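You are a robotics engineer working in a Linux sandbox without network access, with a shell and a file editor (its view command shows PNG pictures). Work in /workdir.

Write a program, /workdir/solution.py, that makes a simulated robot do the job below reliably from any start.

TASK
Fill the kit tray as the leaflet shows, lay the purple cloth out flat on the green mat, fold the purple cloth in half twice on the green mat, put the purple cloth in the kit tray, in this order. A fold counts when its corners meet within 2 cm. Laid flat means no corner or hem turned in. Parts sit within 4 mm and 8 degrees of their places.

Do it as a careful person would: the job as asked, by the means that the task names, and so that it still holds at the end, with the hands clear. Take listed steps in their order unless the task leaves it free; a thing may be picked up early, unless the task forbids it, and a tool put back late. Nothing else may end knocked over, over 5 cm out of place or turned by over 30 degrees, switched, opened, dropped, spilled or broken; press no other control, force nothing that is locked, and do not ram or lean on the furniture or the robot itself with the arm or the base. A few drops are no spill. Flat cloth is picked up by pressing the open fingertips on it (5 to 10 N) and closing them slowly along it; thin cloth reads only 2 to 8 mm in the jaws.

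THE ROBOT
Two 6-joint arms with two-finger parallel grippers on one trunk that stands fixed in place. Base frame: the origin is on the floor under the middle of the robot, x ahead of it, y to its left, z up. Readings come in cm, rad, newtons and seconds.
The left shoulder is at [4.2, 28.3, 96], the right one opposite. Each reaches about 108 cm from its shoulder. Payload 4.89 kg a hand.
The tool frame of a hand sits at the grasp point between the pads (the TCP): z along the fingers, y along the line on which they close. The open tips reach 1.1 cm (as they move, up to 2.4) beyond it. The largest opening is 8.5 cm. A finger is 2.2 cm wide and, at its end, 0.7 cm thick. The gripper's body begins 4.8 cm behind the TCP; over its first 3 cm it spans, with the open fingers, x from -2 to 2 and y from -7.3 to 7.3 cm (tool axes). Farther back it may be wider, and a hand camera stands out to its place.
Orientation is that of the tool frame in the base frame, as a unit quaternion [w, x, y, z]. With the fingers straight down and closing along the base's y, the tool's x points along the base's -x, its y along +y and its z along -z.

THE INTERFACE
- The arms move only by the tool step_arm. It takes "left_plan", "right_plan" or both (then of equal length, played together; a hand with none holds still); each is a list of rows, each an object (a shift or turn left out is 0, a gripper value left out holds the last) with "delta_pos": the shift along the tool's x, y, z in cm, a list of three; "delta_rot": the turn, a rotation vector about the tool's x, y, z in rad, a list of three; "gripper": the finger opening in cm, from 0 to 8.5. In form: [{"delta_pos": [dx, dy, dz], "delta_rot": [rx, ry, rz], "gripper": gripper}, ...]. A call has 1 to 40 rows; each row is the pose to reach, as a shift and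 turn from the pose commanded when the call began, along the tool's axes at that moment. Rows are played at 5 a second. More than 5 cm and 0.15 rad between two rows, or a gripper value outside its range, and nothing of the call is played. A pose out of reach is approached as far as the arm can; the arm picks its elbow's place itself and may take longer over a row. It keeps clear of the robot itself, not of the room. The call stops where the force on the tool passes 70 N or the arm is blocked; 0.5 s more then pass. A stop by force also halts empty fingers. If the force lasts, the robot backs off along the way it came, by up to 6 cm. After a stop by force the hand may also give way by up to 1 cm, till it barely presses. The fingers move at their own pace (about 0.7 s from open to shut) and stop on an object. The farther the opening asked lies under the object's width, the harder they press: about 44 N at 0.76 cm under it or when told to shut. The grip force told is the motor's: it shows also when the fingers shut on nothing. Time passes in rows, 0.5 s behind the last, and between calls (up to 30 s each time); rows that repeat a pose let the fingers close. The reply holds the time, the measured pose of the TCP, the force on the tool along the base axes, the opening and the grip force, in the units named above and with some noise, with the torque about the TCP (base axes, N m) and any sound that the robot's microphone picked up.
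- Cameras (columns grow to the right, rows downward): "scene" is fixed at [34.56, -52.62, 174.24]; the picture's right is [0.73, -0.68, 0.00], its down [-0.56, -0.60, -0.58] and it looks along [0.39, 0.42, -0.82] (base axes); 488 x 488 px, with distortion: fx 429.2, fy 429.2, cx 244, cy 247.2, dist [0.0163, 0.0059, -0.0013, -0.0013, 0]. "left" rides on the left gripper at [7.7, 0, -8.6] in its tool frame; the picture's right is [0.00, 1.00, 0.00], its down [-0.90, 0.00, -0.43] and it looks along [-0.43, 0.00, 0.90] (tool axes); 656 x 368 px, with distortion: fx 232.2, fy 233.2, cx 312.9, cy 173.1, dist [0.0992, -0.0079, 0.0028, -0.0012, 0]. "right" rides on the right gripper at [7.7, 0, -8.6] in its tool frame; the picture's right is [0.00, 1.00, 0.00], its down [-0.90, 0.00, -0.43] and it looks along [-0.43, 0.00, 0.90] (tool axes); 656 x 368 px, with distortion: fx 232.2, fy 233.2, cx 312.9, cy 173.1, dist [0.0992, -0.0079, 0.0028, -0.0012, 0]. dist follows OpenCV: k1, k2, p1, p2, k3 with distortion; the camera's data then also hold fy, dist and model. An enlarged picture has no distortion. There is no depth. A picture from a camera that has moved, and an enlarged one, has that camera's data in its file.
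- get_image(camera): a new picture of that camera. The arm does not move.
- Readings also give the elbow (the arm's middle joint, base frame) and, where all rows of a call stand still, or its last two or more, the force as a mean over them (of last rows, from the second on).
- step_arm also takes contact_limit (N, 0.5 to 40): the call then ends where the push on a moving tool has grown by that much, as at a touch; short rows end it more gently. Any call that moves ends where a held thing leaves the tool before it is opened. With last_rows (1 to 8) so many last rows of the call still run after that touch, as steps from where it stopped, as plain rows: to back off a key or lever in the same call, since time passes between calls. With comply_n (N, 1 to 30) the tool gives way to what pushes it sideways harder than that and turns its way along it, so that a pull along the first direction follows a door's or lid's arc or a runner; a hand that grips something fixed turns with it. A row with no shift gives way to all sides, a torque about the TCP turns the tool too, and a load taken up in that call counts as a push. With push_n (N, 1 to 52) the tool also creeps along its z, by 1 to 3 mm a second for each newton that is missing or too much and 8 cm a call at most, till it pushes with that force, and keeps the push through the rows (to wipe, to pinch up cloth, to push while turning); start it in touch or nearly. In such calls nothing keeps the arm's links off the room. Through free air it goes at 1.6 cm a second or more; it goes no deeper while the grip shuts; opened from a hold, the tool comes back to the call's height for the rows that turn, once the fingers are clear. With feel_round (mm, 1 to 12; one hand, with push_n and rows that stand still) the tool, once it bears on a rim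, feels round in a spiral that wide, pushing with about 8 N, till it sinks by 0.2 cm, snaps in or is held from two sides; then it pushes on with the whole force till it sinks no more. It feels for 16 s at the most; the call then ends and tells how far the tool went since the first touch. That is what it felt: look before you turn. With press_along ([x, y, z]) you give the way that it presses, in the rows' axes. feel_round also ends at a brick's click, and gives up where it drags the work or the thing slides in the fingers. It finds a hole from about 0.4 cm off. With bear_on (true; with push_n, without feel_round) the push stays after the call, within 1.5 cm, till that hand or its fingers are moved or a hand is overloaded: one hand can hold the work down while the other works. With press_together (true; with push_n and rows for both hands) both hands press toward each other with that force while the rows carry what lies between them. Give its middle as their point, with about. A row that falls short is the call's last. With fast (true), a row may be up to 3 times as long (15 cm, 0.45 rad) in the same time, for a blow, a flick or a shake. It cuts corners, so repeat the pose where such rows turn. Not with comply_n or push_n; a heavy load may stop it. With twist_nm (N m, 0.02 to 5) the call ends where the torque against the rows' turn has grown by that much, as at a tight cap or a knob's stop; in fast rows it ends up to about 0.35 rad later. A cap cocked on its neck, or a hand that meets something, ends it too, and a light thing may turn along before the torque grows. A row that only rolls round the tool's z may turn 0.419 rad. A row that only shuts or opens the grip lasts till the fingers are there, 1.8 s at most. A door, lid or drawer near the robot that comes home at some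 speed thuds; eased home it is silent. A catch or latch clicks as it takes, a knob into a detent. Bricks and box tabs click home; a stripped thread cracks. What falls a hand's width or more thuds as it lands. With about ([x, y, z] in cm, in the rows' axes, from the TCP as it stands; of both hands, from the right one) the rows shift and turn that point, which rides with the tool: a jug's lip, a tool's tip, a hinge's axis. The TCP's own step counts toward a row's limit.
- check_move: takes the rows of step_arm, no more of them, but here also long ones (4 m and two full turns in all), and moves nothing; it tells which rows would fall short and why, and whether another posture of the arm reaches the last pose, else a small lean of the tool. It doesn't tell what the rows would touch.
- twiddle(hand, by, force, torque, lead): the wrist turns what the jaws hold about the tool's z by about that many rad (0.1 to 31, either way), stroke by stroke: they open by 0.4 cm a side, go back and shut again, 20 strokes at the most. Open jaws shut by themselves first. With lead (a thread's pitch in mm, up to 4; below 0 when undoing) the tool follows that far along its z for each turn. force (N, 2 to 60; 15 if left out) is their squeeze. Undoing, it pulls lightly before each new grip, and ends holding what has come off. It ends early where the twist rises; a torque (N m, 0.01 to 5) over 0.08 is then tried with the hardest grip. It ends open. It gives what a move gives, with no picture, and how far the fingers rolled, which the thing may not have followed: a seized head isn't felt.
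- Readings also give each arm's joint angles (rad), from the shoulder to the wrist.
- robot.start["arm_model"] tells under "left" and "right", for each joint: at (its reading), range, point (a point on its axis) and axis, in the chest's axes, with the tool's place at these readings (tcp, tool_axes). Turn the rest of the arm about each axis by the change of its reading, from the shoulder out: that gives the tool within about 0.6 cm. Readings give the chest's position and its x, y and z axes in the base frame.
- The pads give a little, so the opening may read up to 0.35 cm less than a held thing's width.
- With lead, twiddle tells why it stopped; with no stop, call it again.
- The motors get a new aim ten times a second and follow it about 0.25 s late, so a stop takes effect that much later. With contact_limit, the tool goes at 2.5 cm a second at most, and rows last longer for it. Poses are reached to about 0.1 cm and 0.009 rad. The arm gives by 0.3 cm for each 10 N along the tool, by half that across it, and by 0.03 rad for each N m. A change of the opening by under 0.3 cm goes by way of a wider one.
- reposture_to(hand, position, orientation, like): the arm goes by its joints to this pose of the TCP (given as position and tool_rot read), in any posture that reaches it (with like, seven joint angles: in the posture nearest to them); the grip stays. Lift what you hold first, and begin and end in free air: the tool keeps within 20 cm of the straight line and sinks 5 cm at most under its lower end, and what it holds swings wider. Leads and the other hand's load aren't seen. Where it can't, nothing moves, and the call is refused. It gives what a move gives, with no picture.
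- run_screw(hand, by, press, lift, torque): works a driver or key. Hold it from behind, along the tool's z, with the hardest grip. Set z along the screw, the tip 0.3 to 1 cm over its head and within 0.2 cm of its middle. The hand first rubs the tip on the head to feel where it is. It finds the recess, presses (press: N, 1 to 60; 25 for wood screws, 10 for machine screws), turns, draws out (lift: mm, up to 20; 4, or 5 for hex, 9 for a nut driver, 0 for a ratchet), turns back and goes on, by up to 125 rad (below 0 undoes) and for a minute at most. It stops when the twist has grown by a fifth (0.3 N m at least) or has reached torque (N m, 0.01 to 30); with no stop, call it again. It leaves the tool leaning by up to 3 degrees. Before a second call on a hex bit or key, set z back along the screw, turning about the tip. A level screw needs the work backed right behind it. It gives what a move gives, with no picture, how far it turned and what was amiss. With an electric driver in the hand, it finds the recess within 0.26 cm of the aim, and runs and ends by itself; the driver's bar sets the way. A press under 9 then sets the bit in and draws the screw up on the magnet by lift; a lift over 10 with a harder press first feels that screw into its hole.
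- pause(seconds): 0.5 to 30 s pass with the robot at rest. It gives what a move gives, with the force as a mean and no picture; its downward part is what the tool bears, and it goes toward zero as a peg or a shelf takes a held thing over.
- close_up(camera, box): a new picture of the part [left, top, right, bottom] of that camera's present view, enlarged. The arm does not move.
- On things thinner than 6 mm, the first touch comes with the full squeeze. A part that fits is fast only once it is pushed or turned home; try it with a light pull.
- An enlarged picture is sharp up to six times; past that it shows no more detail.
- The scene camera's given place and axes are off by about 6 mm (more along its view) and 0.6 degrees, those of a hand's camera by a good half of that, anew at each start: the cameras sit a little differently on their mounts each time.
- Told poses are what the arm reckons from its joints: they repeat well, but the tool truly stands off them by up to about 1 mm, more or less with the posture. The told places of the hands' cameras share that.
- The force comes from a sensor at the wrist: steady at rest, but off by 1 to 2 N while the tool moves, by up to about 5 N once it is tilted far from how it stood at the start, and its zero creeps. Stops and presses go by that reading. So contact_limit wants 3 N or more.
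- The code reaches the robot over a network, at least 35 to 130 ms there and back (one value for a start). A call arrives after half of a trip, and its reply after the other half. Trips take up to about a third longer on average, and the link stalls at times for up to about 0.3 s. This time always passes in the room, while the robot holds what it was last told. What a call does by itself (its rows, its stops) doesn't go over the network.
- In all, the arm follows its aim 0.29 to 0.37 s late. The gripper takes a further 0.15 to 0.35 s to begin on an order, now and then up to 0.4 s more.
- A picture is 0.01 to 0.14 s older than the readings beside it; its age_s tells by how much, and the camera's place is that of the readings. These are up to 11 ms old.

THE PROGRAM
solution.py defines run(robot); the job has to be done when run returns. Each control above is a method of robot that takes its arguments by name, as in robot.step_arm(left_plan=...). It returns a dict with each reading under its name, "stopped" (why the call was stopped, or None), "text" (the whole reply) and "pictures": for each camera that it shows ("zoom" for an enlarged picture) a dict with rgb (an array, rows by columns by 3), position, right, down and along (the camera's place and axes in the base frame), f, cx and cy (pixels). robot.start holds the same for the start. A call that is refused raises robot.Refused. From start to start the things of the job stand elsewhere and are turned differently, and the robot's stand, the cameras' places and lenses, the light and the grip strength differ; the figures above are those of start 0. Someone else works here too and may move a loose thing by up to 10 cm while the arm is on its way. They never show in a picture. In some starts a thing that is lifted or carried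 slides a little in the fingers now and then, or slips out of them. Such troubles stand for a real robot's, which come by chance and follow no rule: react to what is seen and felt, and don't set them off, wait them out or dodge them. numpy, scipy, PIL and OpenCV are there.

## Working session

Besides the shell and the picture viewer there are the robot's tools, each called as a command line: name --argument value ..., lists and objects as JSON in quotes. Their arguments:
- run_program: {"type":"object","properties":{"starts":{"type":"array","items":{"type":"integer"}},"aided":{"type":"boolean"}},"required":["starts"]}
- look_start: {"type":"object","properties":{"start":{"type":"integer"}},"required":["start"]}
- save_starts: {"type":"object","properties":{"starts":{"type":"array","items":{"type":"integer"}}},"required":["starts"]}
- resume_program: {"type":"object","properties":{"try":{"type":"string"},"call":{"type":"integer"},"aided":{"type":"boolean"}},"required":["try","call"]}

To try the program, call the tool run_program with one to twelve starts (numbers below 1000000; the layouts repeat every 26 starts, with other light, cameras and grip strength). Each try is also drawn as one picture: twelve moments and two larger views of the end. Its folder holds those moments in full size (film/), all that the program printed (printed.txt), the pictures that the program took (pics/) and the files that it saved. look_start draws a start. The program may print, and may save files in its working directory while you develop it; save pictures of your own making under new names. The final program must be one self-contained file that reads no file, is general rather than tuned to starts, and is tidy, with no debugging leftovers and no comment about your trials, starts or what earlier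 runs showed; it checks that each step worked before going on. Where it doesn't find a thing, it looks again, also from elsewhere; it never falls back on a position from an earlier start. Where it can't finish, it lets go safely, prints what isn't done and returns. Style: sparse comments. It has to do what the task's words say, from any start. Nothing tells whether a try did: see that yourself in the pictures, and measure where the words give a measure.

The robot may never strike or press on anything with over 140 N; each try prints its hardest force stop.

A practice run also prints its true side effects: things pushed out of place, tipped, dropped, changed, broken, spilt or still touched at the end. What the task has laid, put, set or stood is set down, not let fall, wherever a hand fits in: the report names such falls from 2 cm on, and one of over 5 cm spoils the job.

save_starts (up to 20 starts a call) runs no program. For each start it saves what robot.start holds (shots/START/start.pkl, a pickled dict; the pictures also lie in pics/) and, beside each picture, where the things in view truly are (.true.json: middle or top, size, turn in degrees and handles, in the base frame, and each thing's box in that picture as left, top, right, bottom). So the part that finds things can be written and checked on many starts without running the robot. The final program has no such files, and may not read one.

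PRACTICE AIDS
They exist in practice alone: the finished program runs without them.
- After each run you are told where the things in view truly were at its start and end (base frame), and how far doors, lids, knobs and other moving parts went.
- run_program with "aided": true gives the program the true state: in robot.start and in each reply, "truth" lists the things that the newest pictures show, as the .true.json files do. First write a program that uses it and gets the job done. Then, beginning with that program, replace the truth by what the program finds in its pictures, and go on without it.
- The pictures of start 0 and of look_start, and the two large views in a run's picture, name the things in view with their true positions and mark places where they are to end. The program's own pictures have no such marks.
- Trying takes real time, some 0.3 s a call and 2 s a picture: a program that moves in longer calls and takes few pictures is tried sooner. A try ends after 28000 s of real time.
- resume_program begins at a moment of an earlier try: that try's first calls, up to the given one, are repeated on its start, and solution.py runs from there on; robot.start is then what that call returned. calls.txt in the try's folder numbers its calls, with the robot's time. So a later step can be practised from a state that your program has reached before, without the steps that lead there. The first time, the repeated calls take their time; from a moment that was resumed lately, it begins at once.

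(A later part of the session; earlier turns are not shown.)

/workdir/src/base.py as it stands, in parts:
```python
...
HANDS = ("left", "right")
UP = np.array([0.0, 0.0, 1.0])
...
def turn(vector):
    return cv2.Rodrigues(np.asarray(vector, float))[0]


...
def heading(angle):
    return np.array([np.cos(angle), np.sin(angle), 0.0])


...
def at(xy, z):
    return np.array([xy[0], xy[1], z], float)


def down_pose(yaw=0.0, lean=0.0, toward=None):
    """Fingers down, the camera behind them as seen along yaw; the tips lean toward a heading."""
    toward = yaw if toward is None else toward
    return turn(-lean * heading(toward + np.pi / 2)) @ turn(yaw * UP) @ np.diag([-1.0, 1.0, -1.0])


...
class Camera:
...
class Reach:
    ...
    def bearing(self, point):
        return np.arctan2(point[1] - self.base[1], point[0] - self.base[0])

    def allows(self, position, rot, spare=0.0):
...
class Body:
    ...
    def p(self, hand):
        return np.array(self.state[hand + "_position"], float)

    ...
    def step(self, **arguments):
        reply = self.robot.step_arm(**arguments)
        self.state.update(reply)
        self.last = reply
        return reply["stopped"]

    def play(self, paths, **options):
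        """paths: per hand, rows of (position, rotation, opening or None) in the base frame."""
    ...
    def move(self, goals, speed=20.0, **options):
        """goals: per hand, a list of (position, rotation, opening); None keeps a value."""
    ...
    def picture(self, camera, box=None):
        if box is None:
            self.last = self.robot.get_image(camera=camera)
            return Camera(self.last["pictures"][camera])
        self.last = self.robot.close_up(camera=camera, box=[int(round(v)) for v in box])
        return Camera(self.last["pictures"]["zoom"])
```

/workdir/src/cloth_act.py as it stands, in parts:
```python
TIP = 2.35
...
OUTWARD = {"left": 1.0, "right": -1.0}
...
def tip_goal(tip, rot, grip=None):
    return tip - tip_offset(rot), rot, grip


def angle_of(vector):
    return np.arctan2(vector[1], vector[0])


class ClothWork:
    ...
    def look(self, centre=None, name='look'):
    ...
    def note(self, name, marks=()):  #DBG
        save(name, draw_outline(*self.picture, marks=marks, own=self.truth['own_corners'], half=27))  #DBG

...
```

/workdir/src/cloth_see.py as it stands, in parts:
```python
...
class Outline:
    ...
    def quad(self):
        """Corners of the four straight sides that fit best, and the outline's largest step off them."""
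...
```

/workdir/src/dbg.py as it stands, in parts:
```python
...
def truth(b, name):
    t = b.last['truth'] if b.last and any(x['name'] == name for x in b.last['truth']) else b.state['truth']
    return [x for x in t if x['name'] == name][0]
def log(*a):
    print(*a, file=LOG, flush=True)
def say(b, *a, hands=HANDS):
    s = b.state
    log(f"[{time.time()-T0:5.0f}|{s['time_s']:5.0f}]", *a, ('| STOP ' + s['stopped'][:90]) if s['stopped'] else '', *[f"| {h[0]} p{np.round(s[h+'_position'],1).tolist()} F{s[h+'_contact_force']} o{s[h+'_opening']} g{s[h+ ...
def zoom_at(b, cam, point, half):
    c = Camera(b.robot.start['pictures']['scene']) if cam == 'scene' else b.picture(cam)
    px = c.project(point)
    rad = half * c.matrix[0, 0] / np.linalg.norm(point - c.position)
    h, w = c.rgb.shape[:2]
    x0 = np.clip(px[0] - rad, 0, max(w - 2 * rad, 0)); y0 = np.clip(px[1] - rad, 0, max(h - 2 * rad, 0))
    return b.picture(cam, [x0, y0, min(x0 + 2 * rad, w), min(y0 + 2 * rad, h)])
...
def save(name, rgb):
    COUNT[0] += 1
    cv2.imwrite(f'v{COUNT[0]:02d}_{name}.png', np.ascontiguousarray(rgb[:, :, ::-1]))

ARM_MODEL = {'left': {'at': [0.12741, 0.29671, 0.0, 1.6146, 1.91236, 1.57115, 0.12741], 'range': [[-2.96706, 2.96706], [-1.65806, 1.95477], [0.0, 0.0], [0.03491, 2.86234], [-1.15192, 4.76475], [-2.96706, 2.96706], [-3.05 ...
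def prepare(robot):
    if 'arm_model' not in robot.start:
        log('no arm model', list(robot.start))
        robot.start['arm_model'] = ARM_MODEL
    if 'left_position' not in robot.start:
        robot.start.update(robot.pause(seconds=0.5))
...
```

View /workdir/start0/pics/000_scene.png

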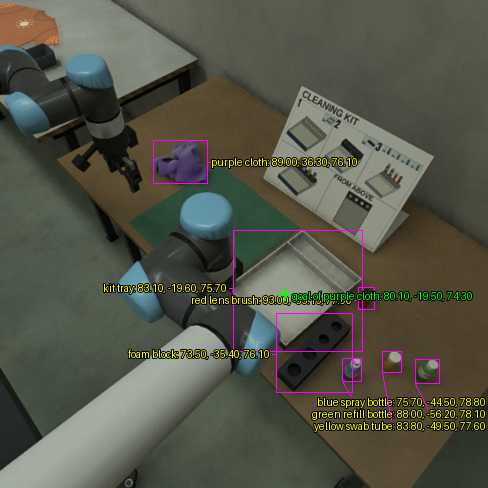

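```bash
cd /workdir; ls runs pics start0/pics tmp shots/0 shots/0/pics; cat tmp/load.py tmp/sheet.py tmp/mm.py; cat shots/0/pics/*scene*.true.json | python3 -m json.tool | tr -d ' \n' | head -c 3000
```

```text
pics:

runs:
002_start1
004_start0
005_start0
006_start0
006_start2
007_start0
007_start10
007_start12
007_start17
007_start20
007_start24
007_start26
007_start50
008_start10
009_start0
009_start10
009_start12
009_start24
009_start26
009_start36
009_start50
009_start52

shots/0:
pics
start.pkl

shots/0/pics:
000_left.json
000_left.png
000_left.true.json
000_right.json
000_right.png
000_right.true.json
000_scene.json
000_scene.png
000_scene.true.json

start0/pics:
000_left.json
000_left.png
000_right.json
000_right.png
000_scene.json
000_scene.png

tmp:
a.png
load.py
log.txt
m0.png
m1.png
m2.png
mm.py
mont.py
ortho.py
sheet.py
import json,cv2,numpy as np,glob,os
def load_src(*names):
    g={}
    os.chdir('/workdir/tmp')
    exec(compile(''.join(open('/workdir/src/'+n+'.py').read() for n in names),'<src>','exec'),g)
    os.chdir('/workdir')
    return g
def pic(path):
    d=json.load(open(path[:-4]+'.json')); d['rgb']=cv2.imread(path)[:,:,::-1].copy(); return d
def grid(ims,cols,w,out='/workdir/tmp/a.png',g=0.8):
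    ims=[cv2.resize(i,(w,int(i.shape[0]*w/i.shape[1])),interpolation=cv2.INTER_AREA) for i in ims]
    h=max(i.shape[0] for i in ims)
    ims=[np.pad(i,((0,h-i.shape[0]),(0,0),(0,0))) for i in ims]
    while len(ims)%cols: ims.append(np.zeros_like(ims[0]))
    a=np.vstack([np.hstack(ims[i:i+cols]) for i in range(0,len(ims),cols)])
    cv2.imwrite(out,(255*(a[:,:,::-1]/255.)**g).astype(np.uint8))
import sys,glob,cv2,numpy as np,os
# sheet.py runprefix width [first last] : one row per try of v*.png
pre,w=sys.argv[1],int(sys.argv[2]); pat=sys.argv[3] if len(sys.argv)>3 else 'v*'
rows=[]
ds=[d for p in pre.split(',') for d in sorted(glob.glob('/workdir/runs/'+p+'*' if not p[-1].isdigit() or '_' not in p else '/workdir/runs/'+p))]
for d in ds:
    r=[]
    for f in sorted(set(sum([glob.glob(d+'/'+q+'.png') for q in pat.split(',')],[]))):
        im=cv2.imread(f); im=(255*(im/255.)**0.75).astype(np.uint8)
        im=cv2.resize(im,(w,int(w*im.shape[0]/im.shape[1])),interpolation=cv2.INTER_AREA)
        im=np.pad(im,((0,max(0,w-im.shape[0])),(0,0),(0,0)))[:w]
        cv2.putText(im,d.split('start')[1]+' '+os.path.basename(f)[1:-4],(2,12),0,0.42,(0,255,255),1); r.append(im)
    rows.append(r)
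n=int(os.environ.get('COLS',0))
if n:
    a=sum(rows,[]); rows=[a[i:i+n] for i in range(0,len(a),n)]
n=max(len(r) for r in rows)
cv2.imwrite('/workdir/tmp/a.png',np.vstack([np.hstack(r+[np.zeros((w,w,3),np.uint8)]*(n-len(r))) for r in rows]))
import sys,cv2,numpy as np,glob,os
# usage: mm.py out cols cellw file...
out,cols,w=sys.argv[1],int(sys.argv[2]),int(sys.argv[3])
ims=[]
for f in sys.argv[4:]:
    im=cv2.imread(f)
    if im is None: continue
    g=float(os.environ.get('G',0.75))
    im=(255*(im/255.)**g).astype(np.uint8)
    im=cv2.resize(im,(w,int(im.shape[0]*w/im.shape[1])),interpolation=cv2.INTER_AREA)
    cv2.putText(im,os.path.basename(f)[:-4],(3,14),0,0.5,(0,255,255),1)
    ims.append(im)
rows=[]
for i in range(0,len(ims),cols):
    r=ims[i:i+cols]; h=max(x.shape[0] for x in r)
    r=[np.pad(x,((0,h-x.shape[0]),(0,0),(0,0))) for x in r]
    while len(r)<cols: r.append(np.zeros((h,w,3),np.uint8))
    rows.append(np.hstack(r))
cv2.imwrite(out,np.vstack(rows))
{"time_s":0.0,"things":[{"name":"kittray","centre":[83.1,-19.6,75.7],"size":[21.6,28.0,3.4],"yaw":-91.0,"tilt":0,"foot_top_z":[74.0,77.4],"box":[233,230,362,351]},{"name":"foamblock","centre":[73.5,-35.4,76.1],"size":[20.7,5.4,4.2],"yaw":2.0,"tilt":0,"foot_top_z":[74.0,78.2],"box":[276,313,352,392]},{"name":"bluespraybottle","centre":[75.7,-44.5,78.8],"size":[3.0,3.0,9.7],"yaw":-178.0,"tilt":0,"foot_top_z":[74.0,83.7],"box":[342,358,361,381]},{"name":"greenrefillbottle","centre":[88.0,-56.2,78.1],"size":[3.0,3.0,8.3],"yaw":-105.0,"tilt":0,"foot_top_z":[74.0,82.3],"box":[415,359,439,383]},{"name":"yellowswabtube","centre":[83.8,-49.5,77.6],"size":[2.6,2.6,7.2],"yaw":-94.0,"tilt":0,"foot_top_z":[74.0,81.2],"box":[382,351,401,372]},{"name":"redlensbrush","centre":[93.0,-35.1,77.9],"size":[2.4,2.4,7.9],"yaw":-154.0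,"tilt":0,"foot_top_z":[74.0,81.9],"box":[358,287,374,309]},{"name":"purplecloth","centre":[89.0,36.3,76.1],"corners":[[90.6,26.1,75.6],[98.9,41.9,75.5],[82.6,42.8,75.8],[83.1,32.3,75.7]],"top_z":80.2,"own_corners":[[81.7,40.1,74.2],[86.6,35.3,74.1],[83.1,32.3,75.7],[95.0,47.4,74.1]],"lies_open":0.24,"box":[153,140,207,183]},{"name":"greenmat","top":[81.5,11.5,74.2],"size":[36.0,36.0],"yaw":-90.0},{"name":"kittray","top":[80.1,-19.5,74.3],"size":[20.8,21.2],"yaw":-91.0}]}
```

```bash
cd /workdir/src; cat > exp4.py <<'EOF'

def shot(b, name, half=26):
    t = truth(b, 'purple cloth')
    c = zoom_at(b, 'scene', np.array(t['centre']), half)
    save(name, c.rgb)
    t = truth(b, 'purple cloth')
    say(b, name, t['own_corners'], t['lies_open'], t['top_z'], hands=[])

def pinch2(w, grips, opening, steps, push=6):
    body = w.body
    tips = {hand: at(point, w.level) for hand, (point, _) in grips.items()}
    body.move({hand: [tip_goal(tips[hand] + 14 * UP, rot, opening), tip_goal(tips[hand] + 4 * UP, rot)] for hand, (_, rot) in grips.items()}, speed=24)
    say(body, 'over')
    body.move({hand: [tip_goal(tips[hand] + 0.4 * UP, rot)] for hand, (_, rot) in grips.items()}, speed=12)
    say(body, 'down')
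    body.step(**{hand + "_plan": [{}] * 3 for hand in grips}, push_n=push)
    say(body, 'pressed')
    widths = np.linspace(opening, 0, steps + 1)[1:]
    body.step(**{hand + "_plan": [{"gripper": float(width)} for width in widths] for hand in grips}, push_n=push)
    say(body, 'shut')
    body.move({hand: [(body.p(hand) + 2 * UP, None, 0.0)] for hand in grips}, speed=6)
    say(body, 'pinched')

def pair(w, middle, angle, half, yaws, lean, splay):
    out = {}
    for k, hand in enumerate(HANDS):
        tip = middle + OUTWARD[hand] * half * heading(angle)
        base = down_pose(yaws[k], splay, angle + np.pi if k == 0 else angle)
        reach = w.body.reach[hand]
        for l in np.arange(lean, 0.9, 0.03):
            rot = turn(-l * heading(reach.bearing(tip) + np.pi / 2)) @ base
            if reach.allows(tip - TIP * rot[:, 2], rot, 1.0):
                break
        out[hand] = tip_goal(tip, rot)
    return out

def follow(w, stations, speed):
    goals = [pair(w, *s) for s in stations]
    return w.body.move({hand: [g[hand] for g in goals] for hand in HANDS}, speed=speed)

def run(robot):
    prepare(robot)
    b = Body(robot)
    mat = np.array(truth(b, 'green mat')['top']) + [0, 5, 0]
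    w = ClothWork(b, mat)
    o = w.look(); w.note('flat')
    q = o.quad()[0]
    log(q)
    c = q.mean(0)
    mids = (q + np.roll(q, 1, 0)) / 2
    L, R = mids[mids[:, 1].argmax()], mids[mids[:, 1].argmin()]
    a = angle_of(L - R); half = np.linalg.norm(L - R) / 2 - 2.2
    mid = at((L + R) / 2, w.level)
    yaws = np.array([a - np.pi, a - np.pi])
    grips = {hand: (mid + OUTWARD[hand] * half * heading(a), down_pose(yaws[k])) for k, hand in enumerate(HANDS)}
    grips['right'] = grips['right'][0], down_pose(a)
    yaws[1] = a
    pinch2(w, grips, 4.0, 6)
    shot(b, 'pinched')
    follow(w, [(mid + 17 * UP, a, half, yaws, 0, 0)], 12)
    say(b, 'up'); shot(b, 'up')
    s = at(mat - [4, 0, 0], w.level)
    follow(w, [(s + np.array([x, 0, z]), a, half, yaws, 0, 0) for x, z in ((-8, 17), (-5, 13), (0, 6), (4, 1.5), (7, 0.4))], 10)
    say(b, 'laid'); shot(b, 'laid')
    b.step(**{hand + "_plan": [{"gripper": 4.0}] for hand in HANDS})
    shot(b, 'open')
    b.move({hand: [(b.p(hand) + [0, 0, 0.5], None, None), (b.p(hand) + [4.5, 0, 0.5], None, None), (b.p(hand) + [4.5, 0, 8], None, None)] for hand in HANDS}, speed=8)
    o = w.look(); w.note('fold1'); save('raw', w.picture[0].rgb)
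EOF
cat base.py dbg.py cloth_see.py cloth_act.py exp4.py > ../solution.py
```

```text
(no output)
```

resume_program --try "009_start50" --call 37 --aided true

```text
start 50: the program crashed; ended at 92 s after 8 calls; force stops 0; side effects: none; picture: runs/010_start50/film.png
truly, at the start (base frame, cm): kit tray middle [84.5, -14.5, 75.7], turned -90.0 degrees; foam block middle [93.0, -30.8, 76.1], turned 175.0 degrees; blue spray bottle middle [88.7, -38.4, 78.8], turned -26.0 degrees; green refill bottle middle [70.4, -30.8, 78.1], turned -7.0 degrees; yellow swab tube middle [84.6, -49.3, 77.6], turned 95.0 degrees; red lens brush middle [100.6, -43.6, 77.9], turned 56.0 degrees; purple cloth middle [83.5, 47.5, 76.2], its own corners [[74.9, 52.7, 75.6], [81.7, 45.4, 74.3], [79.2, 42.7, 76.0], [86.0, 58.3, 74.1]], 24% lying open; green mat top [86.5, 16.5, 74.2], turned -90.0 degrees; kit tray top [81.5, -14.5, 74.3], turned -90.0 degrees
truly, at the end (base frame, cm): kit tray middle [84.5, -14.5, 75.7], turned -90.0 degrees; foam block middle [93.0, -30.8, 76.1], turned 175.0 degrees; blue spray bottle middle [88.7, -38.4, 78.8], turned -26.0 degrees; green refill bottle middle [70.4, -30.8, 78.1], turned -7.0 degrees; yellow swab tube middle [84.6, -49.3, 77.6], turned 95.0 degrees; red lens brush middle [100.6, -43.6, 77.9], turned 56.0 degrees; purple cloth middle [84.9, 20.7, 74.5], its own corners [[70.6, 35.7, 74.8], [71.0, 6.4, 74.9], [99.6, 8.0, 74.4], [99.6, 34.3, 74.6]], 90% lying open; green mat top [86.5, 16.5, 74.2], turned -90.0 degrees; kit tray top [81.5, -14.5, 74.3], turned -90.0 degrees; leaflet middle [120.8, 2.0, 87.3], turned -89.0 degrees
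Traceback (most recent call last):
  File "solution.py", line 603, in run
    shot(b, 'pinched')
    ~~~~^^^^^^^^^^^^^^
  File "solution.py", line 548, in shot
    c = zoom_at(b, 'scene', np.array(t['centre']), half)
  File "solution.py", line 214, in zoom_at
    c = Camera(b.robot.start['pictures']['scene']) if cam == 'scene' else b.picture(cam)
               ~~~~~~~~~~~~~~~~~~~~~~~~~^^^^^^^^^
KeyError: 'scene'
```

```bash
cd /workdir; cat runs/010_start50/log.txt; cat runs/010_start50/calls.txt | cut -c1-150 | tail -12; cd src; python3 - <<'EOF'
s=open('dbg.py').read()
s=s.replace("c = Camera(b.robot.start['pictures']['scene']) if cam == 'scene' else b.picture(cam)","c = SCENE[0] if cam == 'scene' else b.picture(cam)")
s=s.replace("def prepare(robot):\n","SCENE = []\ndef prepare(robot):\n    SCENE.append(Camera((robot.start if 'scene' in robot.start.get('pictures', {}) else robot.get_image(camera='scene'))['pictures']['scene']))\n")
open('dbg.py','w').write(s)
EOF
cat base.py dbg.py cloth_see.py cloth_act.py exp4.py > ../solution.py
```

```text
[  277|   82] look [[70.6, 35.7, 74.8], [71.0, 6.4, 74.9], [99.6, 8.0, 74.4], [99.6, 34.3, 74.6]] 0.9 75.7 area 803 off 0.97 
[[ 71.26039659  36.23523675]
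 [ 71.18215351   6.33954103]
 [ 98.69459723   7.56811923]
 [100.01174442  34.76205927]]
[  281|   86] over  | l p[85.6, 33.5, 90.6] F[-0.1, -0.4, 0.1] o4.05 g0.1 | r p[82.7, 5.9, 91.7] F[-0.1, 0.0, -0.6] o4.0 g0.1
[  282|   87] down  | l p[85.6, 33.3, 82.8] F[0.2, -0.1, 0.5] o4.05 g0.1 | r p[83.5, 7.1, 85.3] F[-0.4, -0.3, -0.1] o4.0 g0.1
[  284|   88] pressed  | l p[85.6, 33.3, 82.1] F[-0.4, -0.4, 0.2] o4.05 g0.0 | r p[83.5, 7.1, 84.6] F[-0.4, -0.6, -0.7] o4.0 g0.0
[  287|   91] shut  | l p[85.6, 33.3, 81.2] F[-0.1, -0.3, -0.2] o0.0 g18.8 | r p[83.5, 7.2, 83.6] F[-0.1, -0.4, -0.4] o0.0 g18.6
[  288|   92] pinched  | l p[85.6, 33.3, 83.2] F[-0.3, -0.3, -0.7] o0.0 g18.3 | r p[83.6, 7.2, 85.6] F[-0.6, -0.2, -0.5] o0.0 g18.8
34 77.0 s step_arm
35 81.1 s step_arm
36 81.1 s get_image
37 81.2 s close_up
38 82.3 s step_arm
39 82.3 s get_image
40 82.4 s close_up
41 85.7 s step_arm
42 87.2 s step_arm
43 88.5 s step_arm
44 91.1 s step_arm
45 92.2 s step_arm
```

resume_program --try "009_start50" --call 37 --aided true

```text
start 50: the program ran to its end; ended at 104 s after 20 calls; force stops 0; side effects: none; picture: runs/011_start50/film.png
truly, at the start (base frame, cm): kit tray middle [84.5, -14.5, 75.7], turned -90.0 degrees; foam block middle [93.0, -30.8, 76.1], turned 175.0 degrees; blue spray bottle middle [88.7, -38.4, 78.8], turned -26.0 degrees; green refill bottle middle [70.4, -30.8, 78.1], turned -7.0 degrees; yellow swab tube middle [84.6, -49.3, 77.6], turned 95.0 degrees; red lens brush middle [100.6, -43.6, 77.9], turned 56.0 degrees; purple cloth middle [83.5, 47.5, 76.2], its own corners [[74.9, 52.7, 75.6], [81.7, 45.4, 74.3], [79.2, 42.7, 76.0], [86.0, 58.3, 74.1]], 24% lying open; green mat top [86.5, 16.5, 74.2], turned -90.0 degrees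; kit tray top [81.5, -14.5, 74.3], turned -90.0 degrees
truly, at the end (base frame, cm): kit tray middle [84.5, -14.5, 75.7], turned -90.0 degrees; foam block middle [93.0, -30.8, 76.1], turned 175.0 degrees; blue spray bottle middle [88.7, -38.4, 78.8], turned -26.0 degrees; green refill bottle middle [70.4, -30.8, 78.1], turned -7.0 degrees; yellow swab tube middle [84.6, -49.3, 77.6], turned 95.0 degrees; red lens brush middle [100.6, -43.6, 77.9], turned 56.0 degrees; purple cloth middle [85.3, 20.5, 74.5], its own corners [[70.5, 34.7, 74.8], [72.2, 5.7, 74.9], [100.0, 8.5, 74.3], [99.7, 34.5, 74.8]], 92% lying open; green mat top [86.5, 16.5, 74.2], turned -90.0 degrees; kit tray top [81.5, -14.5, 74.3], turned -90.0 degrees; leaflet middle [120.8, 2.0, 87.3], turned -89.0 degrees
```

```bash
cd /workdir; cat runs/011_start50/log.txt; python3 tmp/sheet.py 011 320
```

```text
[    4|   82] look [[70.6, 35.7, 74.8], [71.0, 6.4, 74.9], [99.6, 8.0, 74.4], [99.6, 34.3, 74.6]] 0.9 75.7 area 804 off 0.99 
[[ 71.08605416   6.31210875]
 [ 98.6862918    7.56845905]
 [100.02224219  34.78480923]
 [ 71.29599303  36.16845779]]
[    7|   86] over  | l p[85.6, 33.4, 90.6] F[-0.2, 0.0, 0.2] o4.05 g0.0 | r p[82.7, 5.9, 91.7] F[-0.1, -0.4, -1.4] o4.0 g0.1
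[    9|   87] down  | l p[85.6, 33.4, 82.8] F[-0.5, -0.2, 0.5] o4.05 g0.0 | r p[83.5, 7.2, 85.4] F[-0.1, -0.2, -0.1] o4.0 g0.1
[   11|   88] pressed  | l p[85.6, 33.4, 82.1] F[-0.1, -0.1, 0.4] o4.05 g0.0 | r p[83.5, 7.2, 84.7] F[-0.3, -0.6, -0.4] o4.0 g0.2
[   15|   93] shut  | l p[85.6, 33.3, 80.3] F[0.0, -0.1, 0.4] o0.0 g18.3 | r p[83.5, 7.2, 82.9] F[-0.4, 0.0, -0.2] o0.0 g18.2
[   17|   94] pinched  | l p[85.6, 33.3, 82.3] F[0.0, -0.2, -0.8] o0.0 g18.1 | r p[83.5, 7.2, 84.9] F[0.0, -0.2, -0.4] o0.0 g18.4
[   18|   94] pinched [[70.6, 35.7, 74.8], [71.0, 6.4, 74.9], [99.6, 8.0, 74.4], [99.6, 34.3, 74.6]] 0.9 75.7 
[   20|   96] up  | l p[85.6, 33.2, 93.5] F[0.1, 0.1, -0.2] o0.0 g18.6 | r p[85.0, 9.5, 93.7] F[-1.2, 0.2, -0.5] o0.0 g18.1
[   21|   96] up [[70.6, 35.7, 74.8], [71.0, 6.4, 74.9], [99.6, 8.0, 74.4], [99.6, 34.3, 74.6]] 0.9 75.7 
[   28|  100] laid  | l p[89.8, 33.6, 77.0] F[-0.5, 0.1, 0.0] o0.0 g18.7 | r p[89.1, 9.9, 77.2] F[-1.0, 0.5, 0.6] o0.0 g18.7
[   30|  100] laid [[70.5, 34.7, 74.8], [72.9, 5.5, 74.9], [100.5, 8.8, 74.5], [99.6, 34.5, 74.8]] 0.91 75.9 
[   36|  102] open [[70.5, 34.7, 74.8], [72.2, 5.7, 74.9], [100.0, 8.4, 74.3], [99.7, 34.5, 74.8]] 0.91 75.7 
[   44|  104] look [[70.5, 34.7, 74.8], [72.2, 5.7, 74.9], [100.0, 8.5, 74.3], [99.7, 34.5, 74.8]] 0.92 75.7 area 191 off 0.56 
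```

View /workdir/tmp/a.png

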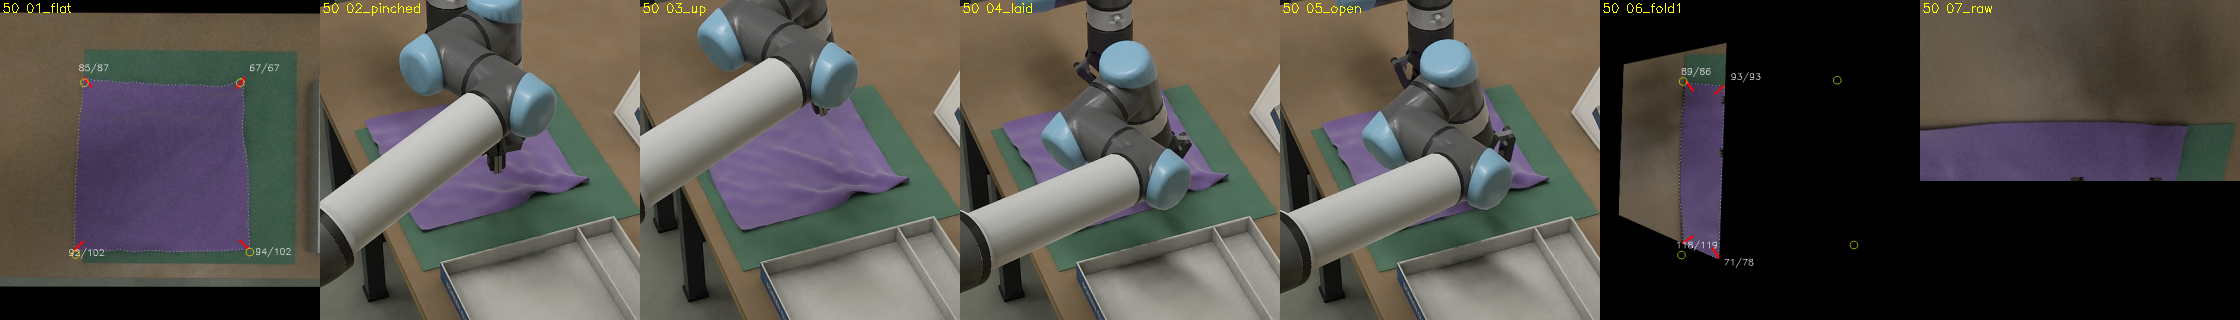

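```bash
cd /workdir/src; python3 - <<'EOF'
s=open('exp4.py').read()
s=s.replace("    say(body, 'over')\n","    say(body, 'over'); log(body.last['text'])\n")
s=s.replace("    say(body, 'down')\n","    say(body, 'down'); log(body.last['text']); raise SystemExit\n")
open('exp4b.py','w').write(s)
EOF
cat base.py dbg.py cloth_see.py cloth_act.py exp4b.py > ../solution.py
```

```text
(no output)
```

resume_program --try "009_start50" --call 37 --aided false

```text
start 50: the program crashed; ended at 81 s after 1 calls; force stops 0; side effects: none; picture: runs/012_start50/film.png
truly, at the start (base frame, cm): kit tray middle [84.5, -14.5, 75.7], turned -90.0 degrees; foam block middle [93.0, -30.8, 76.1], turned 175.0 degrees; blue spray bottle middle [88.7, -38.4, 78.8], turned -26.0 degrees; green refill bottle middle [70.4, -30.8, 78.1], turned -7.0 degrees; yellow swab tube middle [84.6, -49.3, 77.6], turned 95.0 degrees; red lens brush middle [100.6, -43.6, 77.9], turned 56.0 degrees; purple cloth middle [83.5, 47.5, 76.2], its own corners [[74.9, 52.7, 75.6], [81.7, 45.4, 74.3], [79.2, 42.7, 76.0], [86.0, 58.3, 74.1]], 24% lying open; green mat top [86.5, 16.5, 74.2], turned -90.0 degrees; kit tray top [81.5, -14.5, 74.3], turned -90.0 degrees
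truly, at the end (base frame, cm): kit tray middle [84.5, -14.5, 75.7], turned -90.0 degrees; foam block middle [93.0, -30.8, 76.1], turned 175.0 degrees; blue spray bottle middle [88.7, -38.4, 78.8], turned -26.0 degrees; green refill bottle middle [70.4, -30.8, 78.1], turned -7.0 degrees; yellow swab tube middle [84.6, -49.3, 77.6], turned 95.0 degrees; red lens brush middle [100.6, -43.6, 77.9], turned 56.0 degrees; purple cloth middle [84.9, 20.7, 74.5], its own corners [[70.6, 35.7, 74.8], [71.0, 6.4, 74.9], [99.6, 8.0, 74.4], [99.6, 34.3, 74.6]], 90% lying open; green mat top [86.5, 16.5, 74.2], turned -90.0 degrees; kit tray top [81.5, -14.5, 74.3], turned -90.0 degrees
Traceback (most recent call last):
  File "solution.py", line 590, in run
    mat = np.array(truth(b, 'green mat')['top']) + [0, 5, 0]
                   ~~~~~^^^^^^^^^^^^^^^^
  File "solution.py", line 206, in truth
    t = b.last['truth'] if b.last and any(x['name'] == name for x in b.last['truth']) else b.state['truth']
                                                                                           ~~~~~~~^^^^^^^^^
KeyError: 'truth'
```

resume_program --try "009_start50" --call 37 --aided true

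```text
start 50: the program ran to its end; ended at 88 s after 6 calls; force stops 0; side effects: none; picture: runs/013_start50/film.png
truly, at the start (base frame, cm): kit tray middle [84.5, -14.5, 75.7], turned -90.0 degrees; foam block middle [93.0, -30.8, 76.1], turned 175.0 degrees; blue spray bottle middle [88.7, -38.4, 78.8], turned -26.0 degrees; green refill bottle middle [70.4, -30.8, 78.1], turned -7.0 degrees; yellow swab tube middle [84.6, -49.3, 77.6], turned 95.0 degrees; red lens brush middle [100.6, -43.6, 77.9], turned 56.0 degrees; purple cloth middle [83.5, 47.5, 76.2], its own corners [[74.9, 52.7, 75.6], [81.7, 45.4, 74.3], [79.2, 42.7, 76.0], [86.0, 58.3, 74.1]], 24% lying open; green mat top [86.5, 16.5, 74.2], turned -90.0 degrees; kit tray top [81.5, -14.5, 74.3], turned -90.0 degrees
truly, at the end (base frame, cm): kit tray middle [84.5, -14.5, 75.7], turned -90.0 degrees; foam block middle [93.0, -30.8, 76.1], turned 175.0 degrees; blue spray bottle middle [88.7, -38.4, 78.8], turned -26.0 degrees; green refill bottle middle [70.4, -30.8, 78.1], turned -7.0 degrees; yellow swab tube middle [84.6, -49.3, 77.6], turned 95.0 degrees; red lens brush middle [100.6, -43.6, 77.9], turned 56.0 degrees; purple cloth middle [84.9, 20.7, 74.5], its own corners [[70.6, 35.7, 74.8], [71.0, 6.4, 74.9], [99.6, 8.0, 74.4], [99.6, 34.3, 74.6]], 90% lying open; green mat top [86.5, 16.5, 74.2], turned -90.0 degrees; kit tray top [81.5, -14.5, 74.3], turned -90.0 degrees; leaflet middle [120.8, 2.0, 87.3], turned -89.0 degrees
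```

```bash
cd /workdir; cat runs/013_start50/log.txt | cut -c1-600
```

```text
[    4|   82] look [[70.6, 35.7, 74.8], [71.0, 6.4, 74.9], [99.6, 8.0, 74.4], [99.6, 34.3, 74.6]] 0.9 75.7 area 804 off 0.99 
[[ 71.0930917    6.31323589]
 [ 98.69172442   7.56886171]
 [100.02876695  34.78526706]
 [ 71.30303691  36.16795651]]
[    8|   86] over  | l p[85.6, 33.3, 90.5] F[-0.1, 0.0, -0.4] o4.05 g0.0 | r p[82.7, 5.9, 91.7] F[-0.5, -0.2, -0.6] o4.0 g0.1
time_s: 86.5
left_position: [85.58, 33.31, 90.54]
left_tool_rot: [0.001, 0.714, 0.7, 0.001]
left_contact_force: [-0.1, 0.0, -0.4]
left_torque: [0.0, -0.02, -0.03]
left_opening: 4.05
left_grip_force: 0.0
left_joint angles: [-0.059, 0.819, 0.0, 1.019, 1.841, 1.569, -1.651]
left_elbow: [37.0, 43.09, 125.11]
right_position: [82.71, 5.88, 91.67]
right_tool_rot: [0.004, -0.659, 0.752, 0.001]
right_contact_force: [-0.5, -0.2, -0.6]
right_torque: [0.03, -0.06, -0.01]
right_opening: 4.0
right_grip_force: 0.1
right_joint angles: [0.408, 1.316, 0.0, 0.019, 1.342, 1.567, -1.03]
right_elbow: [43.49, -25.01, 106.71]
right hand out of reach, approached as far as the arm can: row 12 (row 12: joint 3 at its end (1 is at the shoulder); short by 4.1 cm and 0.105 rad)
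left joints allow a turn about the tool's z of: [1.396, -4.712]
right joints allow a turn about the tool's z of: [4.014, -1.92]
chest position: [-0.01, 0.0, 96.01]
chest axes: [[1.0, 0.0, 0.0], [0.0, 1.0, 0.0], [0.0, 0.0, 1.0]]
[   10|   88] down  | l p[85.6, 33.3, 82.8] F[-0.4, 0.1, 0.5] o4.05 g0.0 | r p[83.5, 7.2, 85.3] F[-0.3, -0.3, -0.2] o4.0 g0.1
time_s: 88.0
left_position: [85.59, 33.31, 82.79]
left_tool_rot: [0.001, 0.717, 0.697, -0.001]
left_contact_force: [-0.4, 0.1, 0.5]
left_torque: [-0.02, -0.09, 0.0]
left_opening: 4.05
left_grip_force: 0.0
left_joint angles: [-0.059, 0.89, 0.0, 1.094, 1.984, 1.569, -1.66]
left_elbow: [39.0, 43.29, 122.79]
right_position: [83.49, 7.15, 85.3]
right_tool_rot: [0.004, -0.675, 0.738, -0.003]
right_contact_force: [-0.3, -0.3, -0.2]
right_torque: [0.05, -0.05, -0.01]
right_opening: 4.0
right_grip_force: 0.1
right_joint angles: [0.419, 1.386, 0.0, 0.042, 1.436, 1.573, -1.063]
right_elbow: [43.89, -24.31, 103.79]
right hand out of reach, approached as far as the arm can: row 4 (row 4: joint 3 at its end (1 is at the shoulder); short by 2.2 cm and 0.017 rad)
left joints allow a turn about the tool's z of: [1.396, -4.712]
right joints allow a turn about the tool's z of: [4.014, -1.92]
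chest position: [-0.01, 0.0, 96.01]
chest axes: [[1.0, 0.0, 0.0], [0.0, 1.0, 0.0], [0.0, 0.0, 1.0]]
```

```bash
cd /workdir/src; python3 - <<'EOF'
s=open('base.py').read()
s=s.replace('''        self.last = reply
        return reply["stopped"]
''','''        self.last = reply
        self.state["stopped"] = reply["stopped"] or ("out of reach" if "out of reach" in reply["text"] else None)
        return self.state["stopped"]
''')
open('base.py','w').write(s)
EOF
cat > exp4lib.py <<'EOF'

def shot(b, name, half=24):
    t = truth(b, 'purple cloth')
    c = zoom_at(b, 'scene', np.array(t['centre']), half)
    save(name, c.rgb)
    t = truth(b, 'purple cloth')
    say(b, name, t['own_corners'], t['lies_open'], t['top_z'], hands=[])

def ridge_rot(w, hand, tip, along, least, yaw=None):
    reach = w.body.reach[hand]
    for l in np.arange(least, 0.9, 0.03):
        rot = down_pose(along if yaw is None else yaw, l, along)
        if reach.allows(tip - TIP * rot[:, 2], rot, 1.0):
            return rot
    log('no reach', hand, tip)
    return rot

def pinch2(w, spec, opening, steps, push=6):
    body = w.body
    goal = lambda hand, z: tip_goal(at(spec[hand][0], w.level + z), ridge_rot(w, hand, at(spec[hand][0], w.level + max(z, 4)), *spec[hand][1:]), opening)
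    body.move({hand: [goal(hand, 12), goal(hand, 4)] for hand in spec}, speed=24)
    say(body, 'over', hands=spec)
    body.move({hand: [goal(hand, 0.5)] for hand in spec}, speed=12)
    body.step(**{hand + "_plan": [{}] * 3 for hand in spec}, push_n=push)
    say(body, 'pressed', hands=spec)
    widths = np.linspace(opening, 0, steps + 1)[1:]
    body.step(**{hand + "_plan": [{"gripper": float(width)} for width in widths] for hand in spec}, push_n=push)
    say(body, 'shut', hands=spec)
    body.move({hand: [(body.p(hand) + 2 * UP, None, 0.0)] for hand in spec}, speed=6)
    say(body, 'pinched', hands=spec)

def follow(w, spec, shifts, speed):
    tips = lambda hand, s: at(spec[hand][0], w.level) + s
    return w.body.move({hand: [tip_goal(tips(hand, s), ridge_rot(w, hand, tips(hand, s), *spec[hand][1:])) for s in shifts] for hand in spec}, speed=speed)

def lay(w, spec, shift, way, sweep=True):
    b = w.body
    end = at(shift, 0) + 6 * way
    follow(w, spec, [17 * UP], 12)
    say(b, 'up', hands=spec); shot(b, 'up')
    follow(w, spec, [end + s * way + z * UP for s, z in ((-15, 17), (-12, 13), (-7, 6), (-3, 1.8), (0, 0.5))], 10)
    say(b, 'laid', hands=spec); shot(b, 'laid')
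    b.step(**{hand + "_plan": [{"gripper": 4.0}] for hand in spec})
    if sweep:
        b.move({hand: [(b.p(hand) + 0.5 * UP, None, None), (b.p(hand) + 4.5 * way + 0.5 * UP, None, None), (b.p(hand) + 4.5 * way + 8 * UP, None, None)] for hand in spec}, speed=8)
    else:
        b.move({hand: [(b.p(hand) + 8 * UP, None, None)] for hand in spec}, speed=8)

def mids_of(o):
    q = o.quad()[0]
    return (q + np.roll(q, 1, 0)) / 2
EOF
cat > exp4.py <<'EOF'

def run(robot):
    prepare(robot)
    b = Body(robot)
    mat = np.array(truth(b, 'green mat')['top'])
    w = ClothWork(b, mat)
    o = w.look(mat[:2] + [0, 5]); w.note('flat')
    mids = mids_of(o)
    F, N = mids[mids[:, 0].argmax()], mids[mids[:, 0].argmin()]
    a = angle_of(F - N); d = heading(a)[:2]
    spec = {'left': (F - 2.2 * d, a, 0.0), 'right': (N + 2.2 * d, a, 0.35)}
    pinch2(w, spec, 4.0, 6)
    lay(w, spec, np.array([83.5, 8]) - (F + N) / 2, heading(a - np.pi / 2))
    o = w.look(); w.note('fold1'); save('raw', w.picture[0].rgb)
    mids = mids_of(o)
    L, R = mids[mids[:, 1].argmax()], mids[mids[:, 1].argmin()]
    a = angle_of(L - R); d = heading(a)[:2]
    spec = {'left': (L - 2.2 * d, a - np.pi, 0.27), 'right': (R + 2.2 * d, a, 0.27)}
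    pinch2(w, spec, 4.0, 6)
    lay(w, spec, np.array([78, 8]) - (L + R) / 2, heading(a + np.pi / 2))
    o = w.look(); w.note('fold2'); save('raw', w.picture[0].rgb)
EOF
cat base.py dbg.py cloth_see.py cloth_act.py exp4lib.py exp4.py > ../solution.py
```

```text
(no output)
```

resume_program --try "009_start50" --call 37 --aided true

```text
start 50: the program crashed; ended at 109 s after 18 calls; force stops 0; side effects: none; picture: runs/014_start50/film.png
truly, at the start (base frame, cm): kit tray middle [84.5, -14.5, 75.7], turned -90.0 degrees; foam block middle [93.0, -30.8, 76.1], turned 175.0 degrees; blue spray bottle middle [88.7, -38.4, 78.8], turned -26.0 degrees; green refill bottle middle [70.4, -30.8, 78.1], turned -7.0 degrees; yellow swab tube middle [84.6, -49.3, 77.6], turned 95.0 degrees; red lens brush middle [100.6, -43.6, 77.9], turned 56.0 degrees; purple cloth middle [83.5, 47.5, 76.2], its own corners [[74.9, 52.7, 75.6], [81.7, 45.4, 74.3], [79.2, 42.7, 76.0], [86.0, 58.3, 74.1]], 24% lying open; green mat top [86.5, 16.5, 74.2], turned -90.0 degrees; kit tray top [81.5, -14.5, 74.3], turned -90.0 degrees
truly, at the end (base frame, cm): kit tray middle [84.8, -16.2, 75.7], turned -88.0 degrees; foam block middle [93.0, -30.8, 76.1], turned 175.0 degrees; blue spray bottle middle [88.7, -38.4, 78.8], turned -26.0 degrees; green refill bottle middle [70.4, -30.8, 78.1], turned -7.0 degrees; yellow swab tube middle [84.6, -49.3, 77.6], turned 95.0 degrees; red lens brush middle [100.6, -43.6, 77.9], turned 56.0 degrees; purple cloth middle [83.1, 6.9, 74.7], its own corners [[68.9, 15.1, 74.8], [70.0, 11.0, 74.3], [97.6, 13.7, 75.0], [98.4, 11.9, 75.2]], 47% lying open; green mat top [86.5, 16.5, 74.2], turned -90.0 degrees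; kit tray top [81.8, -16.3, 74.3], turned -88.0 degrees; leaflet middle [120.8, 2.0, 87.3], turned -89.0 degrees
Traceback (most recent call last):
  File "solution.py", line 612, in run
    o = w.look(); w.note('fold1'); save('raw', w.picture[0].rgb)
  File "solution.py", line 382, in look
    camera = body.picture("left", [middle - 185, 0, middle + 185, 208])
  File "solution.py", line 200, in picture
    self.last = self.robot.close_up(camera=camera, box=[int(round(v)) for v in box])
                ~~~~~~~~~~~~~~~~~~~^^^^^^^^^^^^^^^^^^^^^^^^^^^^^^^^^^^^^^^^^^^^^^^^^
Refused: 921 is not a number from 0 to 656
```

```bash
cd /workdir; cat runs/014_start50/log.txt | cut -c1-300; COLS=5 python3 tmp/sheet.py 014 380
```

```text
[    4|   82] look [[70.6, 35.7, 74.8], [71.0, 6.4, 74.9], [99.6, 8.0, 74.4], [99.6, 34.3, 74.6]] 0.9 75.7 area 804 off 0.99 
[    8|   86] over  | l p[97.6, 21.3, 80.7] F[-0.9, 0.1, 0.1] o4.05 g0.0 | r p[73.3, 21.4, 81.1] F[-1.5, 0.3, -0.1] o4.0 g0.1
[   14|   89] pressed  | l p[97.6, 21.2, 76.7] F[-1.6, 0.3, 5.4] o4.08 g0.5 | r p[73.6, 21.2, 76.8] F[-2.3, 0.0, 5.3] o4.05 g0.1
[   46|   98] shut  | l p[97.6, 21.2, 76.9] F[-1.4, 0.4, 6.4] o0.6 g3.3 | r p[73.7, 21.2, 77.0] F[-1.1, -0.3, 5.8] o0.2 g23.1
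[   52|   99] pinched  | l p[97.6, 21.2, 78.5] F[-0.6, 0.0, -0.5] o0.25 g22.4 | r p[73.6, 21.2, 78.6] F[-1.1, 0.5, -0.6] o0.2 g22.8
[   60|  101] up  | l p[97.5, 21.1, 93.7] F[-0.9, 0.2, -0.3] o0.25 g23.1 | r p[73.4, 21.2, 93.7] F[-0.9, 0.3, -0.8] o0.2 g22.8
[   61|  101] up [[70.4, 22.9, 77.9], [71.2, 18.5, 78.0], [98.9, 20.3, 76.7], [99.8, 20.6, 79.7]] 0.13 92.6 
[   78|  105] laid  | l p[95.5, 1.9, 77.4] F[-1.4, 1.4, 2.2] o0.25 g22.5 | r p[71.7, 2.1, 77.2] F[-1.0, 0.3, 0.2] o0.2 g23.0
[   80|  105] laid [[68.7, 15.1, 74.6], [70.0, 11.0, 74.3], [97.6, 13.6, 75.4], [98.3, 12.5, 75.2]] 0.45 76.9 
```

View /workdir/tmp/a.png

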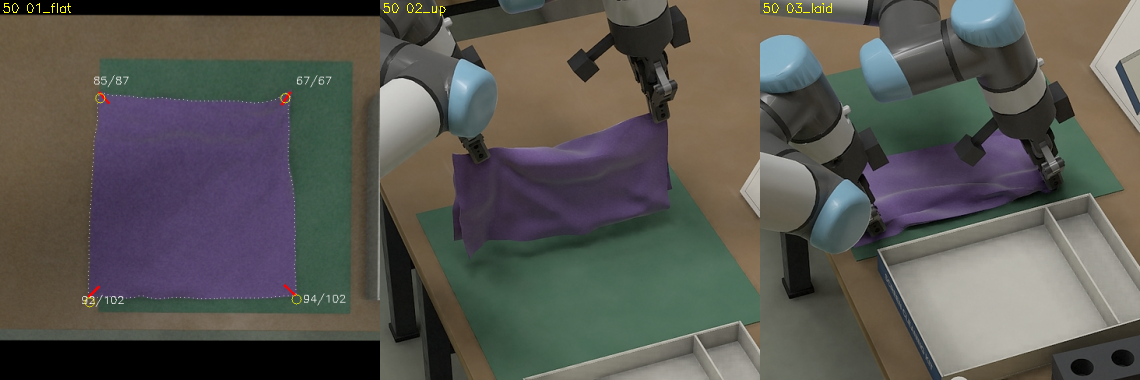

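```bash
cd /workdir; cat runs/009_start50/log.txt | cut -c1-260 | head -24; sed -n 20,40p runs/009_start50/calls.txt | tr '\n' ';'; grep -h "look \[" runs/009_*/log.txt runs/008*/log.txt | awk '{print $(NF-5), $(NF-2)}' | sort -n | tail -12 | tr '\n' ';'; ls runs/014_start50/pics; python3 tmp/mm.py tmp/a.png 2 800 runs/014_start50/pics/*zoom*.png
```

```text
variant 4.0 2.8 2 0
[    6|    3] look [[74.9, 52.7, 75.6], [81.7, 45.4, 74.3], [79.2, 42.7, 76.0], [86.0, 58.3, 74.1]] 0.24 80.2 area 219 off 2.89 
[   18|    8] down [[0.02, 0.07, 0.3]] [[-23.0, 0.0]] 
[   45|   13] pinched  | l p[78.7, 52.0, 78.7] F[0.3, -0.1, -0.2] o0.4 g22.7
[   84|   21] drawn  | l p[81.6, 39.5, 77.0] F[-0.2, -1.5, 2.6] o0.4 g22.7
[   99|   26] look [[79.0, 41.4, 77.5], [83.4, 22.3, 74.3], [78.1, 8.3, 74.3], [88.8, 21.0, 75.8]] 0.53 77.5 area 477 off 2.03 
[  106|   31] down [[-0.01, -0.07, 0.29], [-0.02, -0.02, 0.25]] [[-68.0, 0.0], [-93.0, 0.0]] 
[  148|   40] pinched  | l p[89.0, 23.8, 78.4] F[-0.1, -0.2, -0.4] o0.0 g0.1 | r p[78.7, 11.3, 78.4] F[0.0, -0.2, -0.8] o0.28 g6.1
[  162|   46] look [[83.5, 46.0, 76.6], [83.7, 22.2, 74.3], [78.4, 8.3, 74.9], [90.7, 21.0, 74.3]] 0.56 77.4 area 499 off 2.46 
[  167|   51] down [[-0.02, -0.04, 0.26], [0.04, -0.02, 0.25]] [[-77.0, 0.0], [-91.0, 0.0]] 
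[  208|   60] pinched  | l p[90.6, 23.8, 78.4] F[0.0, -0.1, -0.7] o0.25 g8.0 | r p[79.0, 11.1, 78.4] F[-0.2, 0.2, -0.6] o0.28 g7.1
[  228|   65] hang  | l p[74.6, 29.1, 109.6] F[-0.1, -0.5, -0.3] o0.2 g7.2 | r p[74.9, 13.9, 109.7] F[-0.4, -0.1, -0.5] o0.28 g7.1
[  241|   68] taut 24.1 [[73.8, 34.9, 82.1], [74.6, 7.3, 81.5], [77.9, 9.4, 109.0], [77.3, 34.1, 107.6]] | STOP stopped in row 12 (left hand): the force on the tool changed by as much as was asked; the  | l p[74.6, 33.8, 109.6] F[-0.2, -2.5, -0.1] o0.25 g7.8 |
[  265|   73] laid  | l p[96.0, 33.6, 76.9] F[-0.4, -0.4, 0.3] o0.2 g6.5 | r p[95.4, 9.1, 77.2] F[-3.8, 1.3, 5.0] o0.28 g6.9
[  284|   81] look [[70.6, 35.7, 74.8], [71.0, 6.4, 74.9], [99.6, 8.0, 74.4], [99.6, 34.3, 74.6]] 0.9 75.7 area 806 off 0.95 
[  290|   86] down [[0.01, 0.03, 0.32], [0.04, 0.04, 0.37]] [[-46.0, 0.0], [48.0, 0.0]] 
[  329|   95] pinched  | l p[73.3, 33.9, 78.5] F[0.0, 0.0, -0.4] o0.25 g4.2 | r p[73.5, 8.6, 78.5] F[-0.6, -0.3, -0.3] o0.12 g6.6
[  341|   98] hang | STOP stopped in row 11 (right hand): the held thing left the tool; the commanded pose is now th | l p[74.5, 33.1, 105.2] F[0.1, 0.0, -0.8] o0.25 g4.4 | r p[74.7, 9.8, 105.2] F[-1.1, -0.9, -0.9] o0.0 g0.1
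[  355|  102] taut 37.4 [[71.6, 40.0, 103.6], [73.4, 40.5, 77.0], [71.9, 30.1, 76.2], [68.8, 43.3, 78.1]]  | l p[74.5, 40.4, 105.2] F[-0.3, -0.5, -0.2] o0.25 g4.5 | r p[74.6, 2.5, 105.3] F[-0.7, 0.2, -0.5] o0.0 g0.0
[  380|  107] laid  | l p[96.0, 40.1, 77.0] F[-1.4, 0.5, 4.1] o0.25 g5.3 | r p[95.9, 2.7, 77.0] F[-1.2, 0.1, 0.0] o0.0 g0.1
[  400|  115] look [[94.5, 42.9, 77.4], [72.7, 41.6, 74.5], [63.3, 35.5, 75.5], [74.3, 37.6, 75.4]] 0.41 77.4 area 346 off 4.31 
[  407|  121] down [[0.02, 0.07, 0.36], [0.03, -0.04, 0.28]] [[-78.0, 0.0], [51.0, 24.0]] 
[  463|  131] pinched  | l p[74.6, 46.3, 78.3] F[-0.5, 0.1, -1.0] o0.2 g23.1 | r p[66.9, 37.8, 78.6] F[-1.3, 0.4, -0.4] o0.35 g7.9
[  484|  134] hang  | l p[74.9, 26.8, 109.8] F[20.2, 15.4, 3.4] o0.2 g23.4 | r p[74.5, 16.7, 109.8] F[-21.7, -15.1, -4.6] o0.35 g8.0
20 41.4 s step_arm;21 42.7 s step_arm;22 46.5 s step_arm;23 46.5 s get_image;24 46.5 s close_up;25 50.1 s step_arm;26 51.1 s step_arm;27 52.4 s step_arm;28 59.5 s step_arm;29 60.5 s step_arm;30 64.9 s step_arm;31 67.9 s step_arm;32 73.4 s step_arm;33 75.7 s step_arm;34 77.0 s step_arm;35 81.1 s step_arm;36 81.1 s get_image;37 81.2 s close_up;38 84.8 s step_arm;39 86.1 s step_arm;40 87.4 s step_arm;0.46 403;0.48 420;0.49 422;0.49 426;0.49 441;0.53 477;0.56 499;0.59 520;0.59 521;0.59 521;0.73 628;0.9 806;051_zoom.json
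051_zoom.png
052_scene.json
052_scene.png
054_left.json
054_left.png
055_zoom.json
055_zoom.png
064_zoom.json
064_zoom.png
067_zoom.json
067_zoom.png
071_left.json
071_left.png
```

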